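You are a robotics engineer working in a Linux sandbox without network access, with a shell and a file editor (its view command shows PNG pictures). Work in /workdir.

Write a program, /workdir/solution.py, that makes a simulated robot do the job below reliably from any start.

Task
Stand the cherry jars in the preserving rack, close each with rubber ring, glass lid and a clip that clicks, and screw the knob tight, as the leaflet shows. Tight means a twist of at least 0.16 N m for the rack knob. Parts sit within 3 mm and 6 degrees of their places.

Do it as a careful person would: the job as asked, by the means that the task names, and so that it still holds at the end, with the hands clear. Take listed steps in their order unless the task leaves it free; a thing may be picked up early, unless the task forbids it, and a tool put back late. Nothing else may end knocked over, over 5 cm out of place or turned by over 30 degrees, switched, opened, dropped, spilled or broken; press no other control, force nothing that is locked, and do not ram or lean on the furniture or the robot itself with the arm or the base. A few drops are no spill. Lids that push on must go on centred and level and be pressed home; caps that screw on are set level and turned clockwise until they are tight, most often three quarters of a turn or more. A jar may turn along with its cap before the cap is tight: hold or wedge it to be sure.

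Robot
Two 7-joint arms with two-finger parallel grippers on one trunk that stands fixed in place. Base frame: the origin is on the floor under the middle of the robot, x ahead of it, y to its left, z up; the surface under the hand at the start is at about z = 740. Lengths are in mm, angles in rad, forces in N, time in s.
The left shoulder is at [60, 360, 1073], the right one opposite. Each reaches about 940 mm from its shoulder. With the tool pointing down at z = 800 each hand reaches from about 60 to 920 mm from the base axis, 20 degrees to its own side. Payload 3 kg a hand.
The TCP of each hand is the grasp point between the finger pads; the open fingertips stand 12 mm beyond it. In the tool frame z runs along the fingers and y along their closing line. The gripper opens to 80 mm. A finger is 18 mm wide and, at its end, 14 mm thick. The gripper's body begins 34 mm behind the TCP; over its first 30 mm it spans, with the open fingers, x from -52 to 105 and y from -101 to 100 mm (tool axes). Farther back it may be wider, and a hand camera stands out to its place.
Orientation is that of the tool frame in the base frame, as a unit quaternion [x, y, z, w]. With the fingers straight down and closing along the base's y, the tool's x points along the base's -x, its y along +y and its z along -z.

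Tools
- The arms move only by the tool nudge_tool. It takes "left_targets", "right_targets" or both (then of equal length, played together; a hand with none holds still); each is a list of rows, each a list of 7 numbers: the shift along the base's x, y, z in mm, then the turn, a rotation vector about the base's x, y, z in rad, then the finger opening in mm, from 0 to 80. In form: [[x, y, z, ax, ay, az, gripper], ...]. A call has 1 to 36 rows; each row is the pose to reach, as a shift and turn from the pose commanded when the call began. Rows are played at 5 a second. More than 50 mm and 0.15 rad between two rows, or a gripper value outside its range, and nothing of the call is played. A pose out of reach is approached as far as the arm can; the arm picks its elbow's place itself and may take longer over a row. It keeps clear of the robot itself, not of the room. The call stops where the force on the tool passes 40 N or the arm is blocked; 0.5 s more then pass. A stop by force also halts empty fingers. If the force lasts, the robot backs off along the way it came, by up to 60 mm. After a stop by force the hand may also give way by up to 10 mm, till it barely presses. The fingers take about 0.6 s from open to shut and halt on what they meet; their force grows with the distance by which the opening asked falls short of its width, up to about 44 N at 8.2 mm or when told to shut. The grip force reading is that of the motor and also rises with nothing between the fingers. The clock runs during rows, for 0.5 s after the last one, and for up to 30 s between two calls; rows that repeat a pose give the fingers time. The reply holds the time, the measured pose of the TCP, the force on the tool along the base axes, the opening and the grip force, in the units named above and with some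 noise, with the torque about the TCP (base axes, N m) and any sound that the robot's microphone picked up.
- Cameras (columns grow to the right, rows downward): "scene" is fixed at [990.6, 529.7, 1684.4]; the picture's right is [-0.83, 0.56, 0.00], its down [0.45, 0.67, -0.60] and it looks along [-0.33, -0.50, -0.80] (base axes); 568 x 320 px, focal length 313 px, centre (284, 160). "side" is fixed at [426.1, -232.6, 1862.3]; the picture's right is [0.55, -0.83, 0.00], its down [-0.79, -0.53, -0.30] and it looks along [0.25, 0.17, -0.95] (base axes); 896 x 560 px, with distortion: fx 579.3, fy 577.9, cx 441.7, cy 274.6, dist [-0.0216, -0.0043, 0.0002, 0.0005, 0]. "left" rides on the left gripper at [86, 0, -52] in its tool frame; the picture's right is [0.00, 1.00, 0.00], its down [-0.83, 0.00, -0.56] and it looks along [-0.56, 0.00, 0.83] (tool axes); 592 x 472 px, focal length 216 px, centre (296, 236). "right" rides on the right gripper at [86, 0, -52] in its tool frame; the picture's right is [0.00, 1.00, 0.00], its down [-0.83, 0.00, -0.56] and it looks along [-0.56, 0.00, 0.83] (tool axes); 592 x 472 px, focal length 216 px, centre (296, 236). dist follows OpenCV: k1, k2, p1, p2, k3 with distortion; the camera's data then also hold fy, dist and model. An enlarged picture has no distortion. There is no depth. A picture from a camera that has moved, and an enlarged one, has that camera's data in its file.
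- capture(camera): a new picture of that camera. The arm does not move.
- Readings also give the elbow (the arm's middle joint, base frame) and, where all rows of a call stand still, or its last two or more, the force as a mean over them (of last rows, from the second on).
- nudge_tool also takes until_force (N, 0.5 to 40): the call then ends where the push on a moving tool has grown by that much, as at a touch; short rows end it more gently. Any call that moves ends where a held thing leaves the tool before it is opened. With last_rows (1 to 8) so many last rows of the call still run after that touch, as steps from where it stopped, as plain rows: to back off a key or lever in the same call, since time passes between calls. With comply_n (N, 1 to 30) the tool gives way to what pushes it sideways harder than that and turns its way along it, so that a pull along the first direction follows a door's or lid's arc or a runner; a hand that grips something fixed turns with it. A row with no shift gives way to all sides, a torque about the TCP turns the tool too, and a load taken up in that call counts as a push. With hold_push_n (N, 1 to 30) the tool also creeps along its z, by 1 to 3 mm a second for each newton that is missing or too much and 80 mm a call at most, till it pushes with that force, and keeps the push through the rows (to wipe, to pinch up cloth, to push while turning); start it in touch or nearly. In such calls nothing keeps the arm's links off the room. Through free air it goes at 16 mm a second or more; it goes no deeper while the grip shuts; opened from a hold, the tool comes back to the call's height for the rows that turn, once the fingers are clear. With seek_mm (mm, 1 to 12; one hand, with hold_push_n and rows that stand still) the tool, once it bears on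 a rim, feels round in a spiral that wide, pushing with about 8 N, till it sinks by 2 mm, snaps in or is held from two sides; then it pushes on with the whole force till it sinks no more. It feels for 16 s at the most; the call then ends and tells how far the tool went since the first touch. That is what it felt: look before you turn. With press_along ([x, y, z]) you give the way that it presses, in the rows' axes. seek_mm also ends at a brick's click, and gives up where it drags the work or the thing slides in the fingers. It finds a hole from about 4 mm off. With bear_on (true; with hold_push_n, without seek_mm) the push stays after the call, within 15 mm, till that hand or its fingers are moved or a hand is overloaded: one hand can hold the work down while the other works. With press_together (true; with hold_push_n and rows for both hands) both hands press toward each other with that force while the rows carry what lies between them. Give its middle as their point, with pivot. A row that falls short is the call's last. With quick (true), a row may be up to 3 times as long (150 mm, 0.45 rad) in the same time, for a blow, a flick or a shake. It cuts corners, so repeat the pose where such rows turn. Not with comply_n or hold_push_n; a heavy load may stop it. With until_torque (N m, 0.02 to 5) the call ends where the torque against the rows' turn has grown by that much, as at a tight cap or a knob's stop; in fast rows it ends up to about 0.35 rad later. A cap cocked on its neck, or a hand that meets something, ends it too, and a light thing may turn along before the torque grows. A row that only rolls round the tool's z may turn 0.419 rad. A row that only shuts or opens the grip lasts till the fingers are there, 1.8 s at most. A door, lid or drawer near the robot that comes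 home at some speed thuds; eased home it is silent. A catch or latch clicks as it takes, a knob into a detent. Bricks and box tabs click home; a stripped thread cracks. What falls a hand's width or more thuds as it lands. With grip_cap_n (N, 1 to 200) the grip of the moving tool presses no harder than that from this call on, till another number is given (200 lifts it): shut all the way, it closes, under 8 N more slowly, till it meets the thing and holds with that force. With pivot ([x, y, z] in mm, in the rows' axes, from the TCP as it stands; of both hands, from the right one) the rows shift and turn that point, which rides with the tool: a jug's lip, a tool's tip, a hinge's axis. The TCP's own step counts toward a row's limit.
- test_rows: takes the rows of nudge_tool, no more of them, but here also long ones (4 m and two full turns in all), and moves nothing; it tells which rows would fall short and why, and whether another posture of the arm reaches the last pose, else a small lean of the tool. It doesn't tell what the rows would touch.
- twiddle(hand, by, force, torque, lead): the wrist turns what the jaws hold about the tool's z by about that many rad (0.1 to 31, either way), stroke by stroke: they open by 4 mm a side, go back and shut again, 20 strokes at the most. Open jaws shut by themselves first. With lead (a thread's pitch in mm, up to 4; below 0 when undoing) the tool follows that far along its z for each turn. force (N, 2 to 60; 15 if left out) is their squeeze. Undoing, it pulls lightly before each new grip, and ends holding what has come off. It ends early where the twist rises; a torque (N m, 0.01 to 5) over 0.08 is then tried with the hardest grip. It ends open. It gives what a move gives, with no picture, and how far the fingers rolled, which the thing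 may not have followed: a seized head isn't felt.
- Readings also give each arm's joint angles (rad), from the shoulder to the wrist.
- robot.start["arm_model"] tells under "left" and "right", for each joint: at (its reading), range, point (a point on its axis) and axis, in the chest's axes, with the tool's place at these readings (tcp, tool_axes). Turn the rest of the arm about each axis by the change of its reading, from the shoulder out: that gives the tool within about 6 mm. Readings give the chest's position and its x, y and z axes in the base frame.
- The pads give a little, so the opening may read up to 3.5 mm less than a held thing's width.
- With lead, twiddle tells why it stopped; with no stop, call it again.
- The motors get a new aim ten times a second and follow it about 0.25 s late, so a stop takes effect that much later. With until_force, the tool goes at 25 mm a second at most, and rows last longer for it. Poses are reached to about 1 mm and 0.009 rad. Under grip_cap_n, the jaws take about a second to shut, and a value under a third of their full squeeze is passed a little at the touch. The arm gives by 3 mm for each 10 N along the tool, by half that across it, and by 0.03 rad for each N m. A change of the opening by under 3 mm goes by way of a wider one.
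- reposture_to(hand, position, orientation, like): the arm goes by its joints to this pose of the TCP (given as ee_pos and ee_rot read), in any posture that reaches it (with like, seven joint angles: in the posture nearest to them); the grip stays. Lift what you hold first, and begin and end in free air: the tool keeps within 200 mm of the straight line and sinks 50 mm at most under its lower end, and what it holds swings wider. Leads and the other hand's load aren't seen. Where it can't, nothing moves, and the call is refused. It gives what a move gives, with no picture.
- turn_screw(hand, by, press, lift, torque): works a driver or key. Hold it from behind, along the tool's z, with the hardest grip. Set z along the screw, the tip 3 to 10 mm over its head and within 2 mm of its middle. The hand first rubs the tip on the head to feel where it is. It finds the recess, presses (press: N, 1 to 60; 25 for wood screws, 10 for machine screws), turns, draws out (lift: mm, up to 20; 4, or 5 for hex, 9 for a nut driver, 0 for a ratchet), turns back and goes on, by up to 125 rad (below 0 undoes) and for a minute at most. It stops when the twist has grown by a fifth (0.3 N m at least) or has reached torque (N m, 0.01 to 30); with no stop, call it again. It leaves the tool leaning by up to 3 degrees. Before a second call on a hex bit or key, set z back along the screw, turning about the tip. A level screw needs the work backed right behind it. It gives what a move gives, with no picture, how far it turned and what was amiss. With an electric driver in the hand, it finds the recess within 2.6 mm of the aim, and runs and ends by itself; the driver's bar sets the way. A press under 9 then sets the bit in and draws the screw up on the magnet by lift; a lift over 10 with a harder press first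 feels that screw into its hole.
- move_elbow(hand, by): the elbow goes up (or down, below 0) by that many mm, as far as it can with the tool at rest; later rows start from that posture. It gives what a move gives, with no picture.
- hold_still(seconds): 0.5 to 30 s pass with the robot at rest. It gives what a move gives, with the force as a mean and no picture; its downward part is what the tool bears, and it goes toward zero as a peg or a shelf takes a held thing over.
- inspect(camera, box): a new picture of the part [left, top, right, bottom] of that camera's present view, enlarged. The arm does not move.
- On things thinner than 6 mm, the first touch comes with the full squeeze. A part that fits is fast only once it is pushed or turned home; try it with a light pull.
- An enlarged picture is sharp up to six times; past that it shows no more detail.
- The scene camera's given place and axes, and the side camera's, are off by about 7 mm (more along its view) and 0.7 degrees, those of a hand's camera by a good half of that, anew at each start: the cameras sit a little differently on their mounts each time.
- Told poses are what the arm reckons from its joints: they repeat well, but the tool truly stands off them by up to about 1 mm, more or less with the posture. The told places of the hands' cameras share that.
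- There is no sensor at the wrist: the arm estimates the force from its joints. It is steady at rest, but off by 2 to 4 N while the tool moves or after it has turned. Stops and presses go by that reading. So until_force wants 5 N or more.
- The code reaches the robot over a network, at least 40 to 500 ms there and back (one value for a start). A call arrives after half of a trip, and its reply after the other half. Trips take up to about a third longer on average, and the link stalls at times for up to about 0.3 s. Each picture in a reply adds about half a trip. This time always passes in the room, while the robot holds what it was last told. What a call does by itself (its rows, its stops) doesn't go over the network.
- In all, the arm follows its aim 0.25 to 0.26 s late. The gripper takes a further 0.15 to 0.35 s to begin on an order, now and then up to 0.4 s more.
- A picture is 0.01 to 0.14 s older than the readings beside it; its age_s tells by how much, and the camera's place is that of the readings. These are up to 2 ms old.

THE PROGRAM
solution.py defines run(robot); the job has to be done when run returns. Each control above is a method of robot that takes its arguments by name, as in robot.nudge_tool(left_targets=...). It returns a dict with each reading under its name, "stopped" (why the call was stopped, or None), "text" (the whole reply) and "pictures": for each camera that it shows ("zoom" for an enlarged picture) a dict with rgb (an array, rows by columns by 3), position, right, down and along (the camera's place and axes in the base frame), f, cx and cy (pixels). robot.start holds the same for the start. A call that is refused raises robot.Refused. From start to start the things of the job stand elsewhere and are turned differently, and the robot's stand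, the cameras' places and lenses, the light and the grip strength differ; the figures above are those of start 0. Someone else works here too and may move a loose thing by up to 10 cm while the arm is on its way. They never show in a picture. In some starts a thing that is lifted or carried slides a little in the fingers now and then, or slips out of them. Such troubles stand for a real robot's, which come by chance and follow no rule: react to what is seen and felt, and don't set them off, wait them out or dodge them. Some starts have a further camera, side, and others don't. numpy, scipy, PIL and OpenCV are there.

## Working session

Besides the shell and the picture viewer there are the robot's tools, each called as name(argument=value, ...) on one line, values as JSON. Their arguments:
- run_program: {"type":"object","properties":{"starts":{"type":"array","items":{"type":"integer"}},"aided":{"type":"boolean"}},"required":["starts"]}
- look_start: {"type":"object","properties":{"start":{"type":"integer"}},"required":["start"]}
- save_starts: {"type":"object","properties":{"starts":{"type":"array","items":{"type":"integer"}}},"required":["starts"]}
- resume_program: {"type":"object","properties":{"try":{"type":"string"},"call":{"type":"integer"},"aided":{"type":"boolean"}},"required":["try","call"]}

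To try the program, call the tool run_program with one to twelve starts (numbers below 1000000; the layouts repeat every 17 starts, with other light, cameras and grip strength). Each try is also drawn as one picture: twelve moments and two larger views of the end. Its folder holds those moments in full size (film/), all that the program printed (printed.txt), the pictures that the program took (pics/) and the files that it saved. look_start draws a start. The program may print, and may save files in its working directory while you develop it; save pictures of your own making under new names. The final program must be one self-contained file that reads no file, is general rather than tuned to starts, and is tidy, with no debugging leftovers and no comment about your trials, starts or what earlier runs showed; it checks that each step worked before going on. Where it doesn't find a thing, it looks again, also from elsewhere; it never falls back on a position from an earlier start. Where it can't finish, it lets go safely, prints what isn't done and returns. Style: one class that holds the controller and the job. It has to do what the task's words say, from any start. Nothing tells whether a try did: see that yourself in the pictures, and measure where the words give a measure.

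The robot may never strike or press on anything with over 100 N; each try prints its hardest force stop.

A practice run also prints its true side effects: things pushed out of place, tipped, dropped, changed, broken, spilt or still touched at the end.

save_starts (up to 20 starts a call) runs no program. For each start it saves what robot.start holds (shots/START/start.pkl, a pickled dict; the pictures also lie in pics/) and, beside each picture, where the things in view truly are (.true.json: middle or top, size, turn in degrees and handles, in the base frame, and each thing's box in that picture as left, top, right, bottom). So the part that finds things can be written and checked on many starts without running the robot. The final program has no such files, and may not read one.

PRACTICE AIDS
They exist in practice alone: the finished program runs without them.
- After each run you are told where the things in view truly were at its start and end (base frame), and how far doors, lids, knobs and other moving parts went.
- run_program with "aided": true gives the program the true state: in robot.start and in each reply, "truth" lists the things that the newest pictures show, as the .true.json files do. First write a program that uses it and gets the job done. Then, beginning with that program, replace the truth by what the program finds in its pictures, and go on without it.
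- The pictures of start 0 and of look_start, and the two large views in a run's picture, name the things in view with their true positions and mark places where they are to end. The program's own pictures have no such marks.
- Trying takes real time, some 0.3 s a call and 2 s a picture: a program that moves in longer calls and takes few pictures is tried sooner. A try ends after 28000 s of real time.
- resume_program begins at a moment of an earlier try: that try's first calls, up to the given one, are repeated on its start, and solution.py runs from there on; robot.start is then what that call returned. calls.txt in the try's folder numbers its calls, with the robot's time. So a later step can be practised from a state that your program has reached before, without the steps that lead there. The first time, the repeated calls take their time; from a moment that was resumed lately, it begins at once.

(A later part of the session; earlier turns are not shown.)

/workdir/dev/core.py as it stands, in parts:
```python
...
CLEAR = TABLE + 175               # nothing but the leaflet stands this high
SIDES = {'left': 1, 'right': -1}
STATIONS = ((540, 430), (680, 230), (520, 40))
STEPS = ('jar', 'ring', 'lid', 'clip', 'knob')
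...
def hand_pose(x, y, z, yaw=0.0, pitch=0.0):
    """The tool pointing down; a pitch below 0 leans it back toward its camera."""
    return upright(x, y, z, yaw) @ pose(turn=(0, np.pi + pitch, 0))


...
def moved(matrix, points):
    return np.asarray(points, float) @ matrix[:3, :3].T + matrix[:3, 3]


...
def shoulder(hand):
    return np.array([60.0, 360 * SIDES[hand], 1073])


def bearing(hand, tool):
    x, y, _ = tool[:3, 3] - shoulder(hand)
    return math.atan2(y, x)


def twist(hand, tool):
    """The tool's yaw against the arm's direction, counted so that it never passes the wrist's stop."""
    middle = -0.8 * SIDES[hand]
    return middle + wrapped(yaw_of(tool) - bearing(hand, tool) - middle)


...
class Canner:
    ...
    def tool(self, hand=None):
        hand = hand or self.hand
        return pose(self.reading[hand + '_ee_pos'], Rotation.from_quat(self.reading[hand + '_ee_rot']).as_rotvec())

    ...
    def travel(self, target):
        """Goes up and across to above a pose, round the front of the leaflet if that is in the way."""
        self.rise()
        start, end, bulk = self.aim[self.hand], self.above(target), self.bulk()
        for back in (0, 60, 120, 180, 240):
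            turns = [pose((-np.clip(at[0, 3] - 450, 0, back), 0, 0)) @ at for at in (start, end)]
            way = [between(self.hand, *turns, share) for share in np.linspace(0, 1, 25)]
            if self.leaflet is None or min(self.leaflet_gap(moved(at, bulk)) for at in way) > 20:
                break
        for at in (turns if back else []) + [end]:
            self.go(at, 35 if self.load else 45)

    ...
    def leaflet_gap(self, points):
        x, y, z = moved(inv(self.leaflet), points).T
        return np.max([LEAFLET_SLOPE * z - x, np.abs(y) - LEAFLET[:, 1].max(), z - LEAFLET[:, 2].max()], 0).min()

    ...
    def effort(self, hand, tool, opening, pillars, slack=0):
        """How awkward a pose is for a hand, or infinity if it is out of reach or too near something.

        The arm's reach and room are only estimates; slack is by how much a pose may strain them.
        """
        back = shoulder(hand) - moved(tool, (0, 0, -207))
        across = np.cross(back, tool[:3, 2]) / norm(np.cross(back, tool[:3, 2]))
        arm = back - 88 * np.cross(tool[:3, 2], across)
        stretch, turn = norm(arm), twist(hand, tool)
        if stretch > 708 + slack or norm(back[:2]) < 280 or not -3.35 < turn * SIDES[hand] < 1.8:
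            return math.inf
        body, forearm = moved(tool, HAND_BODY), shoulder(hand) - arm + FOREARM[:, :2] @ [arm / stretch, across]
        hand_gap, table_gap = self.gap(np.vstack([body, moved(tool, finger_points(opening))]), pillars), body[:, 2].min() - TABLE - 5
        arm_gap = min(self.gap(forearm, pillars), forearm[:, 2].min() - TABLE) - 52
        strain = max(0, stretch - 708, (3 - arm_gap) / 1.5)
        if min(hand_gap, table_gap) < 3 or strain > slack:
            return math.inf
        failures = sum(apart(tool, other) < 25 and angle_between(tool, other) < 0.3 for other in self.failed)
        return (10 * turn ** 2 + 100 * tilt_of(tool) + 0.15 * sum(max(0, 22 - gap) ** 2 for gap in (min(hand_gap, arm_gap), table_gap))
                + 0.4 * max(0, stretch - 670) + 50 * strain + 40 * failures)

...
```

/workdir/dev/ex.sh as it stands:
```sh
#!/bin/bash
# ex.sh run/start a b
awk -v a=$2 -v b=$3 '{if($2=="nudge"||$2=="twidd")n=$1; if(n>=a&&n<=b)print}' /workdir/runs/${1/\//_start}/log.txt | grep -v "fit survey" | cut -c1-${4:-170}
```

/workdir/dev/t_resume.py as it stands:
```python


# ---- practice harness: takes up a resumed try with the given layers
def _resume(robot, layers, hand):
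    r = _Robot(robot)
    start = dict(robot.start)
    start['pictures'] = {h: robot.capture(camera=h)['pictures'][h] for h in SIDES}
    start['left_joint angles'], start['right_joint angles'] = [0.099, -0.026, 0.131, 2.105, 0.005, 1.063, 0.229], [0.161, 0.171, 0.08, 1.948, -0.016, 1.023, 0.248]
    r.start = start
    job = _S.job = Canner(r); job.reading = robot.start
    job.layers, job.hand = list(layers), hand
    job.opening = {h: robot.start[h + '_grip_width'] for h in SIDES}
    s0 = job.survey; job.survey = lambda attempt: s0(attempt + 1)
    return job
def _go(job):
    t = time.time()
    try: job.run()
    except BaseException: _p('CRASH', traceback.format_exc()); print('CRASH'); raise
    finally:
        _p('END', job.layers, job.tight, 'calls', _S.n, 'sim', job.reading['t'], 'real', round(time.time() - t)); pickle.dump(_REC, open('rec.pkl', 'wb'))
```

```bash
cd /workdir/dev; ./ex.sh 020/67 24 46 330 | grep -v -E "^   (jar|ring|lid|clip)$" | head -50
```

```text
    25 nudge 913.0 r [487.3, -8.6, 1150.0] F [0.7, -0.8, -0.8] w 69.8 0.0 J1.0 
  table [786.8 -50.5 740. ] y-0.0 t0.0 leaflet [924. -48. 740.] y2.0 t0.0 rack [668.  -50.9 740. ] y-0.3 t0.0
   knob
   lying knob [ 799.1 -533.7  740. ] y137.8 t0.0
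stand_up lying knob [ 799.1 -533.7  740. ] y137.8 t0.0
pick right lying knob [ 799.1 -533.7  740. ] y137.8 t0.0 [ 788.1 -523.7  762.9] y-42.2 t27.5
    27 nudge 934.3 r [788.0, -524.1, 929.5] F [-2.9, -2.3, 0.3] w 51.5 0.0 J0.8 
    28 nudge 940.3 r [788.3, -523.0, 800.1] F [2.0, -0.2, -0.1] w 51.5 0.1 J0.6 
  fit pick knob_outline [29] q0.30 [ 778.7 -529.   739.8] y133.1 t0.0 d [-0.01  0.   -0.15] [0.   0.   3.54]
  fit pick knob_outline [29] q0.30 [ 785.  -519.4  740.1] y18.0 t0.0 d [-0.01  0.07  0.15] [ 0.    0.   -0.16]
  fit pick knob_outline [29] q0.31 [ 785.  -519.4  740.1] y-162.0 t0.0 d [ 0.01 -0.07  0.15] [-0.   -0.   -0.17]
  fit pick lying knob [29] q0.36 [ 799.9 -529.4  740.3] y135.3 t9.9 d [ 0.   -0.36  0.06] [-1.06  0.    0.39]
  fit pick lying knob [29] q0.57 [ 791.2 -534.3  740.8] y94.2 t13.0 d [0.24 1.12 0.33] [ 2.94 -0.    0.29]
  fit pick lying knob [29] q0.50 [ 790.5 -533.5  740.4] y94.2 t15.3 d [-0.09 -0.03 -0.09] [0.36 0.   0.09]
  fit pick recognise lying knob q0.57 [ 794.8 -533.7  740. ] y94.5 t0.0
stand_up lying knob [ 794.8 -533.7  740. ] y94.5 t0.0
pick right lying knob [ 794.8 -533.7  740. ] y94.5 t0.0 [ 793.6 -519.   762.9] y-85.5 t27.5
    30 nudge 956.2 r [788.1, -523.4, 929.6] F [1.8, -1.6, -1.3] w 51.5 0.0 J0.8 
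    31 nudge 958.2 r [793.8, -518.6, 929.8] F [0.3, -1.3, -1.1] w 51.5 0.0 J1.2 
    32 nudge 964.2 r [793.3, -519.4, 800.4] F [0.5, -2.2, 1.0] w 51.5 0.1 J1.1 
  fit pick knob_outline [33] q0.30 [ 799.6 -524.8  740.1] y91.9 t0.0 d [-0.06  0.01  0.12] [-0.   -0.   -0.06]
  fit pick knob_outline [33] q0.30 [ 799.6 -524.8  740.1] y-88.1 t0.0 d [ 0.06 -0.01  0.12] [ 0.    0.   -0.06]
  fit pick knob_outline [33] q0.30 [ 799.6 -524.8  740.1] y-178.1 t0.0 d [0.01 0.06 0.12] [-0.    0.   -0.06]
  fit pick lying knob [33] q0.53 [ 791.  -533.   740.9] y94.3 t13.0 d [0.85 0.74 0.49] [ 1.91 -0.   -0.36]
  fit pick lying knob [33] q0.54 [ 789.9 -519.9  741. ] y-86.9 t14.0 d [-0.99 -0.62  0.6 ] [-2.51 -0.   -1.94]
  fit pick lying knob [33] q0.48 [ 790.3 -531.1  741. ] y93.8 t15.1 d [0.71 0.18 0.42] [0.67 0.   0.81]
  fit pick recognise lying knob q0.53 [ 794.6 -532.7  740. ] y94.3 t0.0
take lying knob [ 794.6 -532.7  740. ] y94.3 t0.0 [ 793.5 -518.   762.9] y-85.7 t27.5
    34 nudge 979.0 r [793.8, -517.9, 800.4] F [1.8, -2.6, 0.2] w 51.5 0.0 J1.1 
    35 nudge 980.0 r [794.1, -518.0, 790.0] F [0.6, -1.3, 1.6] w 51.5 0.1 J1.1 
    36 nudge 982.9 r [793.4, -518.3, 763.3] F [0.5, -0.3, 1.2] w 51.5 0.1 J1.0 
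    37 nudge 984.8 r [793.3, -518.1, 763.0] F [1.5, 1.9, -1.1] w 32.9 20.0 J1.0 
set_down [ 797.7 -522.7  775.7] y90.2 t62.5
    38 nudge 987.8 r [793.5, -517.4, 938.8] F [0.2, 1.4, -1.2] w 32.9 20.1 J1.2 
    39 nudge 992.1 r [792.0, -518.9, 943.9] F [3.3, 4.1, -1.2] w 32.9 20.0 J0.0  right hand out of reach, approached as far as the arm can: row 18 (row 18: the arm is stretched; short by 3.0 mm and 0.14 rad)
SETBACK 39 the right hand did not get to its goal: out of reach
free_hand
    40 nudge 993.1 r [792.1, -519.2, 943.8] F [2.5, 2.9, -1.7] w 32.9 19.6 J0.0 
    41 nudge 994.2 r [791.6, -519.3, 949.5] F [1.9, 4.1, -1.6] w 32.9 19.9 J0.0 
set_down [ 775.6 -515.9  775.7] y-109.8 t62.5
    42 nudge 996.0 r [791.6, -519.3, 949.5] F [2.7, 4.1, -1.8] w 32.9 20.1 J0.0  right hand out of reach, approached as far as the arm can: row 1 (row 1: the arm is stretched; short by 0.0 mm and 0.087 rad)
SETBACK 42 the right hand did not get to its goal: out of reach
free_hand
    43 nudge 997.0 r [791.6, -519.3, 949.5] F [2.5, 3.2, -1.4] w 32.9 19.9 J0.0 
set_down [ 777.7 -502.7  775.7] y90.2 t62.5
    44 nudge 999.1 r [790.5, -519.7, 949.5] F [3.2, 1.4, -0.6] w 32.9 19.8 J0.0  right hand out of reach, approached as far as the arm can: row 1 (row 1: the arm is stretched; short by 1.0 mm and 0.087 rad)
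SETBACK 44 the right hand did not get to its goal: out of reach
free_hand
    45 nudge 1000.1 r [790.5, -519.4, 949.4] F [2.0, 2.5, -0.3] w 32.9 19.4 J0.0 
set_down [ 755.6 -535.9  775.7] y-109.8 t62.5
```

View /workdir/runs/020_start67/film.png

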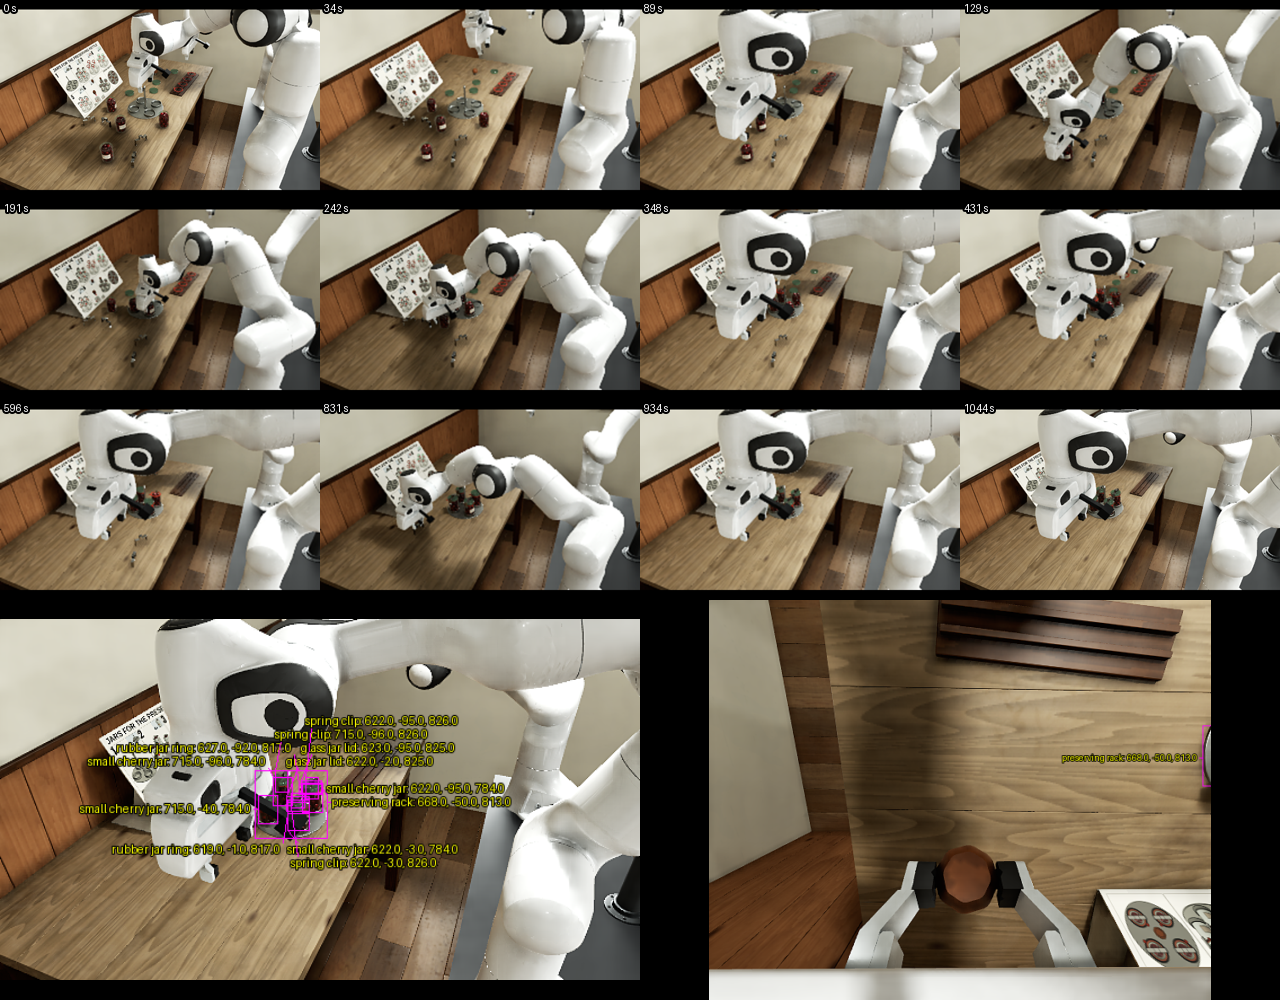

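```bash
cd /workdir/dev; python3 - <<'E'
s=open('head.py').read()
def rep(a,b):
    global s
    assert s.count(a)==1,(s.count(a),a)
    s=s.replace(a,b)
rep('''def bearing(hand, tool):''','''def arm_of(hand, tool):
    """The line from the wrist to the shoulder, and the direction across the plane in which the arm bends."""
    back = shoulder(hand) - moved(tool, (0, 0, -207))
    across = np.cross(back, tool[:3, 2]) / norm(np.cross(back, tool[:3, 2]))
    return back - 88 * np.cross(tool[:3, 2], across), across


def bearing(hand, tool):''')
rep('''SIDES = {'left': 1, 'right': -1}
''','''REACH = 708.0                     # from the shoulder to the wrist
SIDES = {'left': 1, 'right': -1}
''')
open('head.py','w').write(s)
s=open('job.py').read()
rep('''        back = shoulder(hand) - moved(tool, (0, 0, -207))
        across = np.cross(back, tool[:3, 2]) / norm(np.cross(back, tool[:3, 2]))
        arm = back - 88 * np.cross(tool[:3, 2], across)
        stretch, turn = norm(arm), twist(hand, tool)
        if stretch > 708 + slack or norm(back[:2]) < 280 or not -3.35 < turn * SIDES[hand] < 1.8:
''','''        arm, across = arm_of(hand, tool)
        stretch, out, turn = norm(arm), norm((moved(tool, (0, 0, -207)) - shoulder(hand))[:2]), twist(hand, tool)
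        if stretch > REACH + slack or out < 280 or not -3.35 < turn * SIDES[hand] < 1.8:
''')
rep("strain = max(0, stretch - 708,","strain = max(0, stretch - REACH,")
rep('''        """Goes up and across to above a pose, round the front of the leaflet if that is in the way."""''',
'''        """Goes up and across to above a pose; nearer to the robot if the straight way meets the leaflet or is out of reach."""''')
rep('''            if self.leaflet is None or min(self.leaflet_gap(moved(at, bulk)) for at in way) > 20:
                break
''','''            clear = self.leaflet is None or min(self.leaflet_gap(moved(at, bulk)) for at in way) > 20
            if clear and max(norm(arm_of(self.hand, at)[0]) for at in way) < REACH:
                break
''')
open('job.py','w').write(s)
E
cat head.py job.py > core.py; python3 - <<'E'
import sys; sys.path.insert(0,'/workdir/dev')
from core import *
for x,y in STATIONS: print([round(norm(arm_of('left',hand_pose(x+45*np.cos(a),y+45*np.sin(a),1150,0,0.2))[0])) for a in np.arange(6)])
print(norm(arm_of('right',hand_pose(792,-519,944,0.1,0.35))[0]))
E
(cat core.py hooks.py t_resume.py; echo "def run(robot): _go(_resume(robot, FULL, 'right'))") > ../solution.py
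```

```text
[568, 556, 521, 495, 504, 538]
[698, 674, 636, 618, 639, 678]
[621, 589, 555, 552, 582, 617]
739.7990969499283
```

resume_program(try="019_start67", call=397)

```text
start 67: the program ran to its end; ended at 1222 s after 74 calls; force stops 0; side effects: none; picture: runs/021_start67/film.png
truly, at the start (base frame, mm): preserving rack middle [668.0, -50.0, 813.0], turned -90.0 degrees; small cherry jar middle [700.0, 162.0, 780.0], turned -128.0 degrees; rubber jar ring middle [557.0, -283.0, 757.0], turned -15.0 degrees; glass jar lid middle [697.0, -232.0, 746.0], turned -50.0 degrees; small cherry jar middle [830.0, 38.0, 780.0], turned -64.0 degrees; rubber jar ring middle [551.0, -356.0, 757.0], turned 5.0 degrees; glass jar lid middle [823.0, -153.0, 746.0], turned -146.0 degrees; small cherry jar middle [658.0, 352.0, 780.0], turned -155.0 degrees; rubber jar ring middle [545.0, -431.0, 757.0], turned 0.0 degrees; glass jar lid middle [722.0, -333.0, 746.0], turned -177.0 degrees; small cherry jar middle [516.0, 52.0, 780.0], turned -21.0 degrees; rubber jar ring middle [538.0, -507.0, 757.0], turned -20.0 degrees; glass jar lid middle [664.0, -523.0, 746.0], turned 2.0 degrees; spring clip middle [569.0, 208.0, 761.0], turned 61.0 degrees; spring clip middle [792.0, 154.0, 761.0], turned 162.0 degrees; spring clip middle [880.0, 177.0, 761.0], turned 58.0 degrees
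truly, at the end (base frame, mm): preserving rack middle [668.0, -50.0, 813.0], turned -90.0 degrees; small cherry jar middle [622.0, -3.0, 784.0], turned -109.0 degrees; rubber jar ring middle [619.0, -1.0, 817.0], turned 149.0 degrees; glass jar lid middle [622.0, -2.0, 825.0], turned -82.0 degrees; small cherry jar middle [622.0, -95.0, 784.0], turned -35.0 degrees; rubber jar ring middle [719.0, -1.0, 817.0], turned 33.0 degrees; glass jar lid middle [623.0, -95.0, 825.0], turned 80.0 degrees; small cherry jar middle [714.0, -4.0, 784.0], turned 115.0 degrees; rubber jar ring middle [627.0, -92.0, 817.0], turned 30.0 degrees; glass jar lid middle [715.0, -3.0, 825.0], turned -169.0 degrees; small cherry jar middle [715.0, -96.0, 784.0], turned -61.0 degrees; rubber jar ring middle [712.0, -94.0, 817.0], turned 142.0 degrees; glass jar lid middle [715.0, -96.0, 825.0], turned 21.0 degrees; spring clip middle [715.0, -96.0, 826.0], turned 90.0 degrees; spring clip middle [622.0, -3.0, 826.0], turned 90.0 degrees; spring clip middle [622.0, -95.0, 826.0], turned 90.0 degrees
```

```bash
cd /workdir/dev; ./ex.sh 021/67 37 74 190 | head -70
```

```text
    37 nudge 978.2 r [793.1, -517.8, 762.9] F [0.0, -0.1, 0.2] w 32.9 20.3 J1.0 
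set_down [ 775.4 -535.8  775.9] y-110.1 t62.3
    38 nudge 981.1 r [793.0, -518.0, 938.6] F [0.7, -0.6, -0.9] w 32.9 19.4 J1.2 
    39 nudge 985.1 r [775.1, -535.9, 951.3] F [1.5, -5.0, 0.9] w 32.9 20.0 J-0.2 
    40 nudge 991.1 r [775.6, -535.9, 821.1] F [0.2, 0.2, 0.3] w 32.9 19.9 J-0.3 
measure_load
  fit measure_load knob_outline [41] q0.31 [ 777.3 -529.7  784.9] y160.3 t0.2 d [ 0.14  0.43 -0.19] [-0.    0.    0.13]
    42 nudge 993.5 r [775.7, -535.8, 790.8] F [-0.2, 0.6, 0.1] w 32.9 19.6 J-0.3 
    43 nudge 996.1 r [775.8, -535.6, 777.5] F [-1.0, 0.9, 0.2] w 32.9 20.0 J-0.3 stopped in row 10 (right hand): the force on the tool changed by as much as was asked; the commanded pose now
    44 nudge 997.5 r [775.8, -535.5, 777.5] F [-0.6, -0.3, 0.8] w 42.8 0.1 J-0.3 
    45 nudge 999.5 r [775.8, -535.5, 938.8] F [-0.6, 1.4, -0.5] w 42.8 0.1 J-0.3 
pick right knob [ 778.1 -529.4  740. ] y160.0 t0.0 [ 778.1 -529.4  771. ] y-20.0 t0.0
    46 nudge 1000.8 r [715.0, -535.6, 938.5] F [0.0, -0.1, -1.6] w 51.8 0.1 J-0.3 
    47 nudge 1003.8 r [717.5, -532.7, 932.9] F [-0.2, 3.8, -3.1] w 51.8 0.1 J0.1 
    48 nudge 1006.8 r [717.9, -528.7, 927.2] F [-1.2, 7.4, -3.4] w 51.8 0.1 J0.3 
    49 nudge 1008.0 r [778.3, -529.4, 926.4] F [-0.3, 7.3, -1.8] w 51.8 0.0 J0.2 
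    50 nudge 1013.6 r [778.3, -529.8, 808.2] F [0.6, -0.7, 1.0] w 51.8 0.0 J0.2 
  fit pick knob_outline [51] q0.58 [ 777.3 -529.8  739.9] y170.8 t0.0 d [ 0.6   0.67 -0.06] [ 0.   -0.   10.81]
take knob [ 777.3 -529.8  739.9] y170.8 t0.0 [ 777.3 -529.8  770.9] y-9.2 t0.0
    52 nudge 1016.5 r [777.1, -529.5, 808.2] F [0.9, 0.7, 0.0] w 51.8 0.0 J0.1 
    53 nudge 1017.5 r [777.3, -529.7, 797.9] F [0.4, 0.2, -0.2] w 51.8 0.1 J0.1 
    54 nudge 1020.3 r [777.4, -530.2, 770.3] F [-1.0, 0.7, 0.3] w 51.8 0.1 J0.1 
    55 nudge 1021.8 r [777.3, -530.2, 770.0] F [-0.6, 1.6, -1.0] w 32.5 20.2 J0.1 
put_on knob 0
    56 nudge 1023.9 r [777.4, -530.2, 945.0] F [-0.2, 0.8, -1.2] w 32.5 20.1 J0.2 
    57 nudge 1027.8 r [667.9, -51.0, 956.9] F [0.2, 0.4, 0.3] w 32.5 20.1 J0.6 
    58 nudge 1029.2 r [668.1, -51.2, 942.2] F [0.7, -0.2, -0.4] w 32.5 20.0 J0.6 
measure_load
  fit measure_load knob_outline [59] q0.70 [668.5 -51.3 911.9] y-179.7 t0.1 d [-0.39  0.   -0.2 ] [ 0.06 -0.12  0.08]
find_seat knob 0
  fit find_seat stud_outline [60] q0.65 [668.  -50.3 740.4] y-0.0 t0.0 d [0.4  0.87 0.38] [-0. -0.  0.]
    61 nudge 1031.6 r [667.3, -49.7, 931.6] F [-1.7, 0.0, -0.3] w 32.5 19.7 J0.6 
    62 nudge 1032.8 r [667.8, -51.0, 922.6] F [-0.4, -1.2, 0.9] w 32.5 20.0 J0.6 
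    63 nudge 1035.0 r [667.7, -50.4, 912.9] F [2.2, 1.2, -2.6] w 32.5 19.5 J0.6 stopped in row 8 (right hand): the force on the tool changed by as much as was asked; the commanded pose now l
screw_tight
    64 twidd 1100.5 r [668.4, -50.0, 910.1] F [0.0, -4.8, -1.1] w 50.5 0.1 J1.2  fingers rolled: 17.453 strokes: 7
    65 twidd 1165.3 r [668.1, -50.7, 907.6] F [-1.3, -4.6, -0.5] w 50.5 0.0 J1.2  fingers rolled: 15.708 strokes: 6
    66 twidd 1210.1 r [667.8, -50.6, 908.0] F [2.7, 4.4, -3.0] w 49.9 0.3 J0.2 the twist at the wrist rose to the torque asked for fingers rolled: 4.363 strokes: 5
find_fitted knob 0
    67 nudge 1212.5 r [668.1, -49.7, 946.7] F [0.2, 0.4, 1.5] w 49.9 0.1 J0.2 
  fit find_fitted knob_outline [68] q0.63 [668.2 -50.9 874.9] y138.2 t0.0 d [-0.54  0.31 -0.03] [ 0.    0.   -5.07]
free_hand
    69 nudge 1216.0 r [667.5, -50.2, 1047.5] F [-0.2, -0.9, -0.1] w 49.9 0.0 J0.2 
    70 nudge 1219.6 r [450.3, -560.6, 1149.8] F [-1.7, -3.8, -0.4] w 49.9 0.0 J0.1 
    71 nudge 1220.6 l [450.4, 560.5, 1149.6] F [1.3, 0.3, 0.1] w 69.8 0.0 J0.5 
    72 nudge 1221.7 l [449.7, 560.3, 1150.1] F [1.5, -0.2, 0.5] w 69.8 0.0 J0.5 
END [4, 4, 4, 4] True calls 72 sim 1221.7 real 476
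```

```bash
cd /workdir/dev; cp core.py core_v5.py; cat core.py hooks.py > ../solution.py
```

```text
(no output)
```

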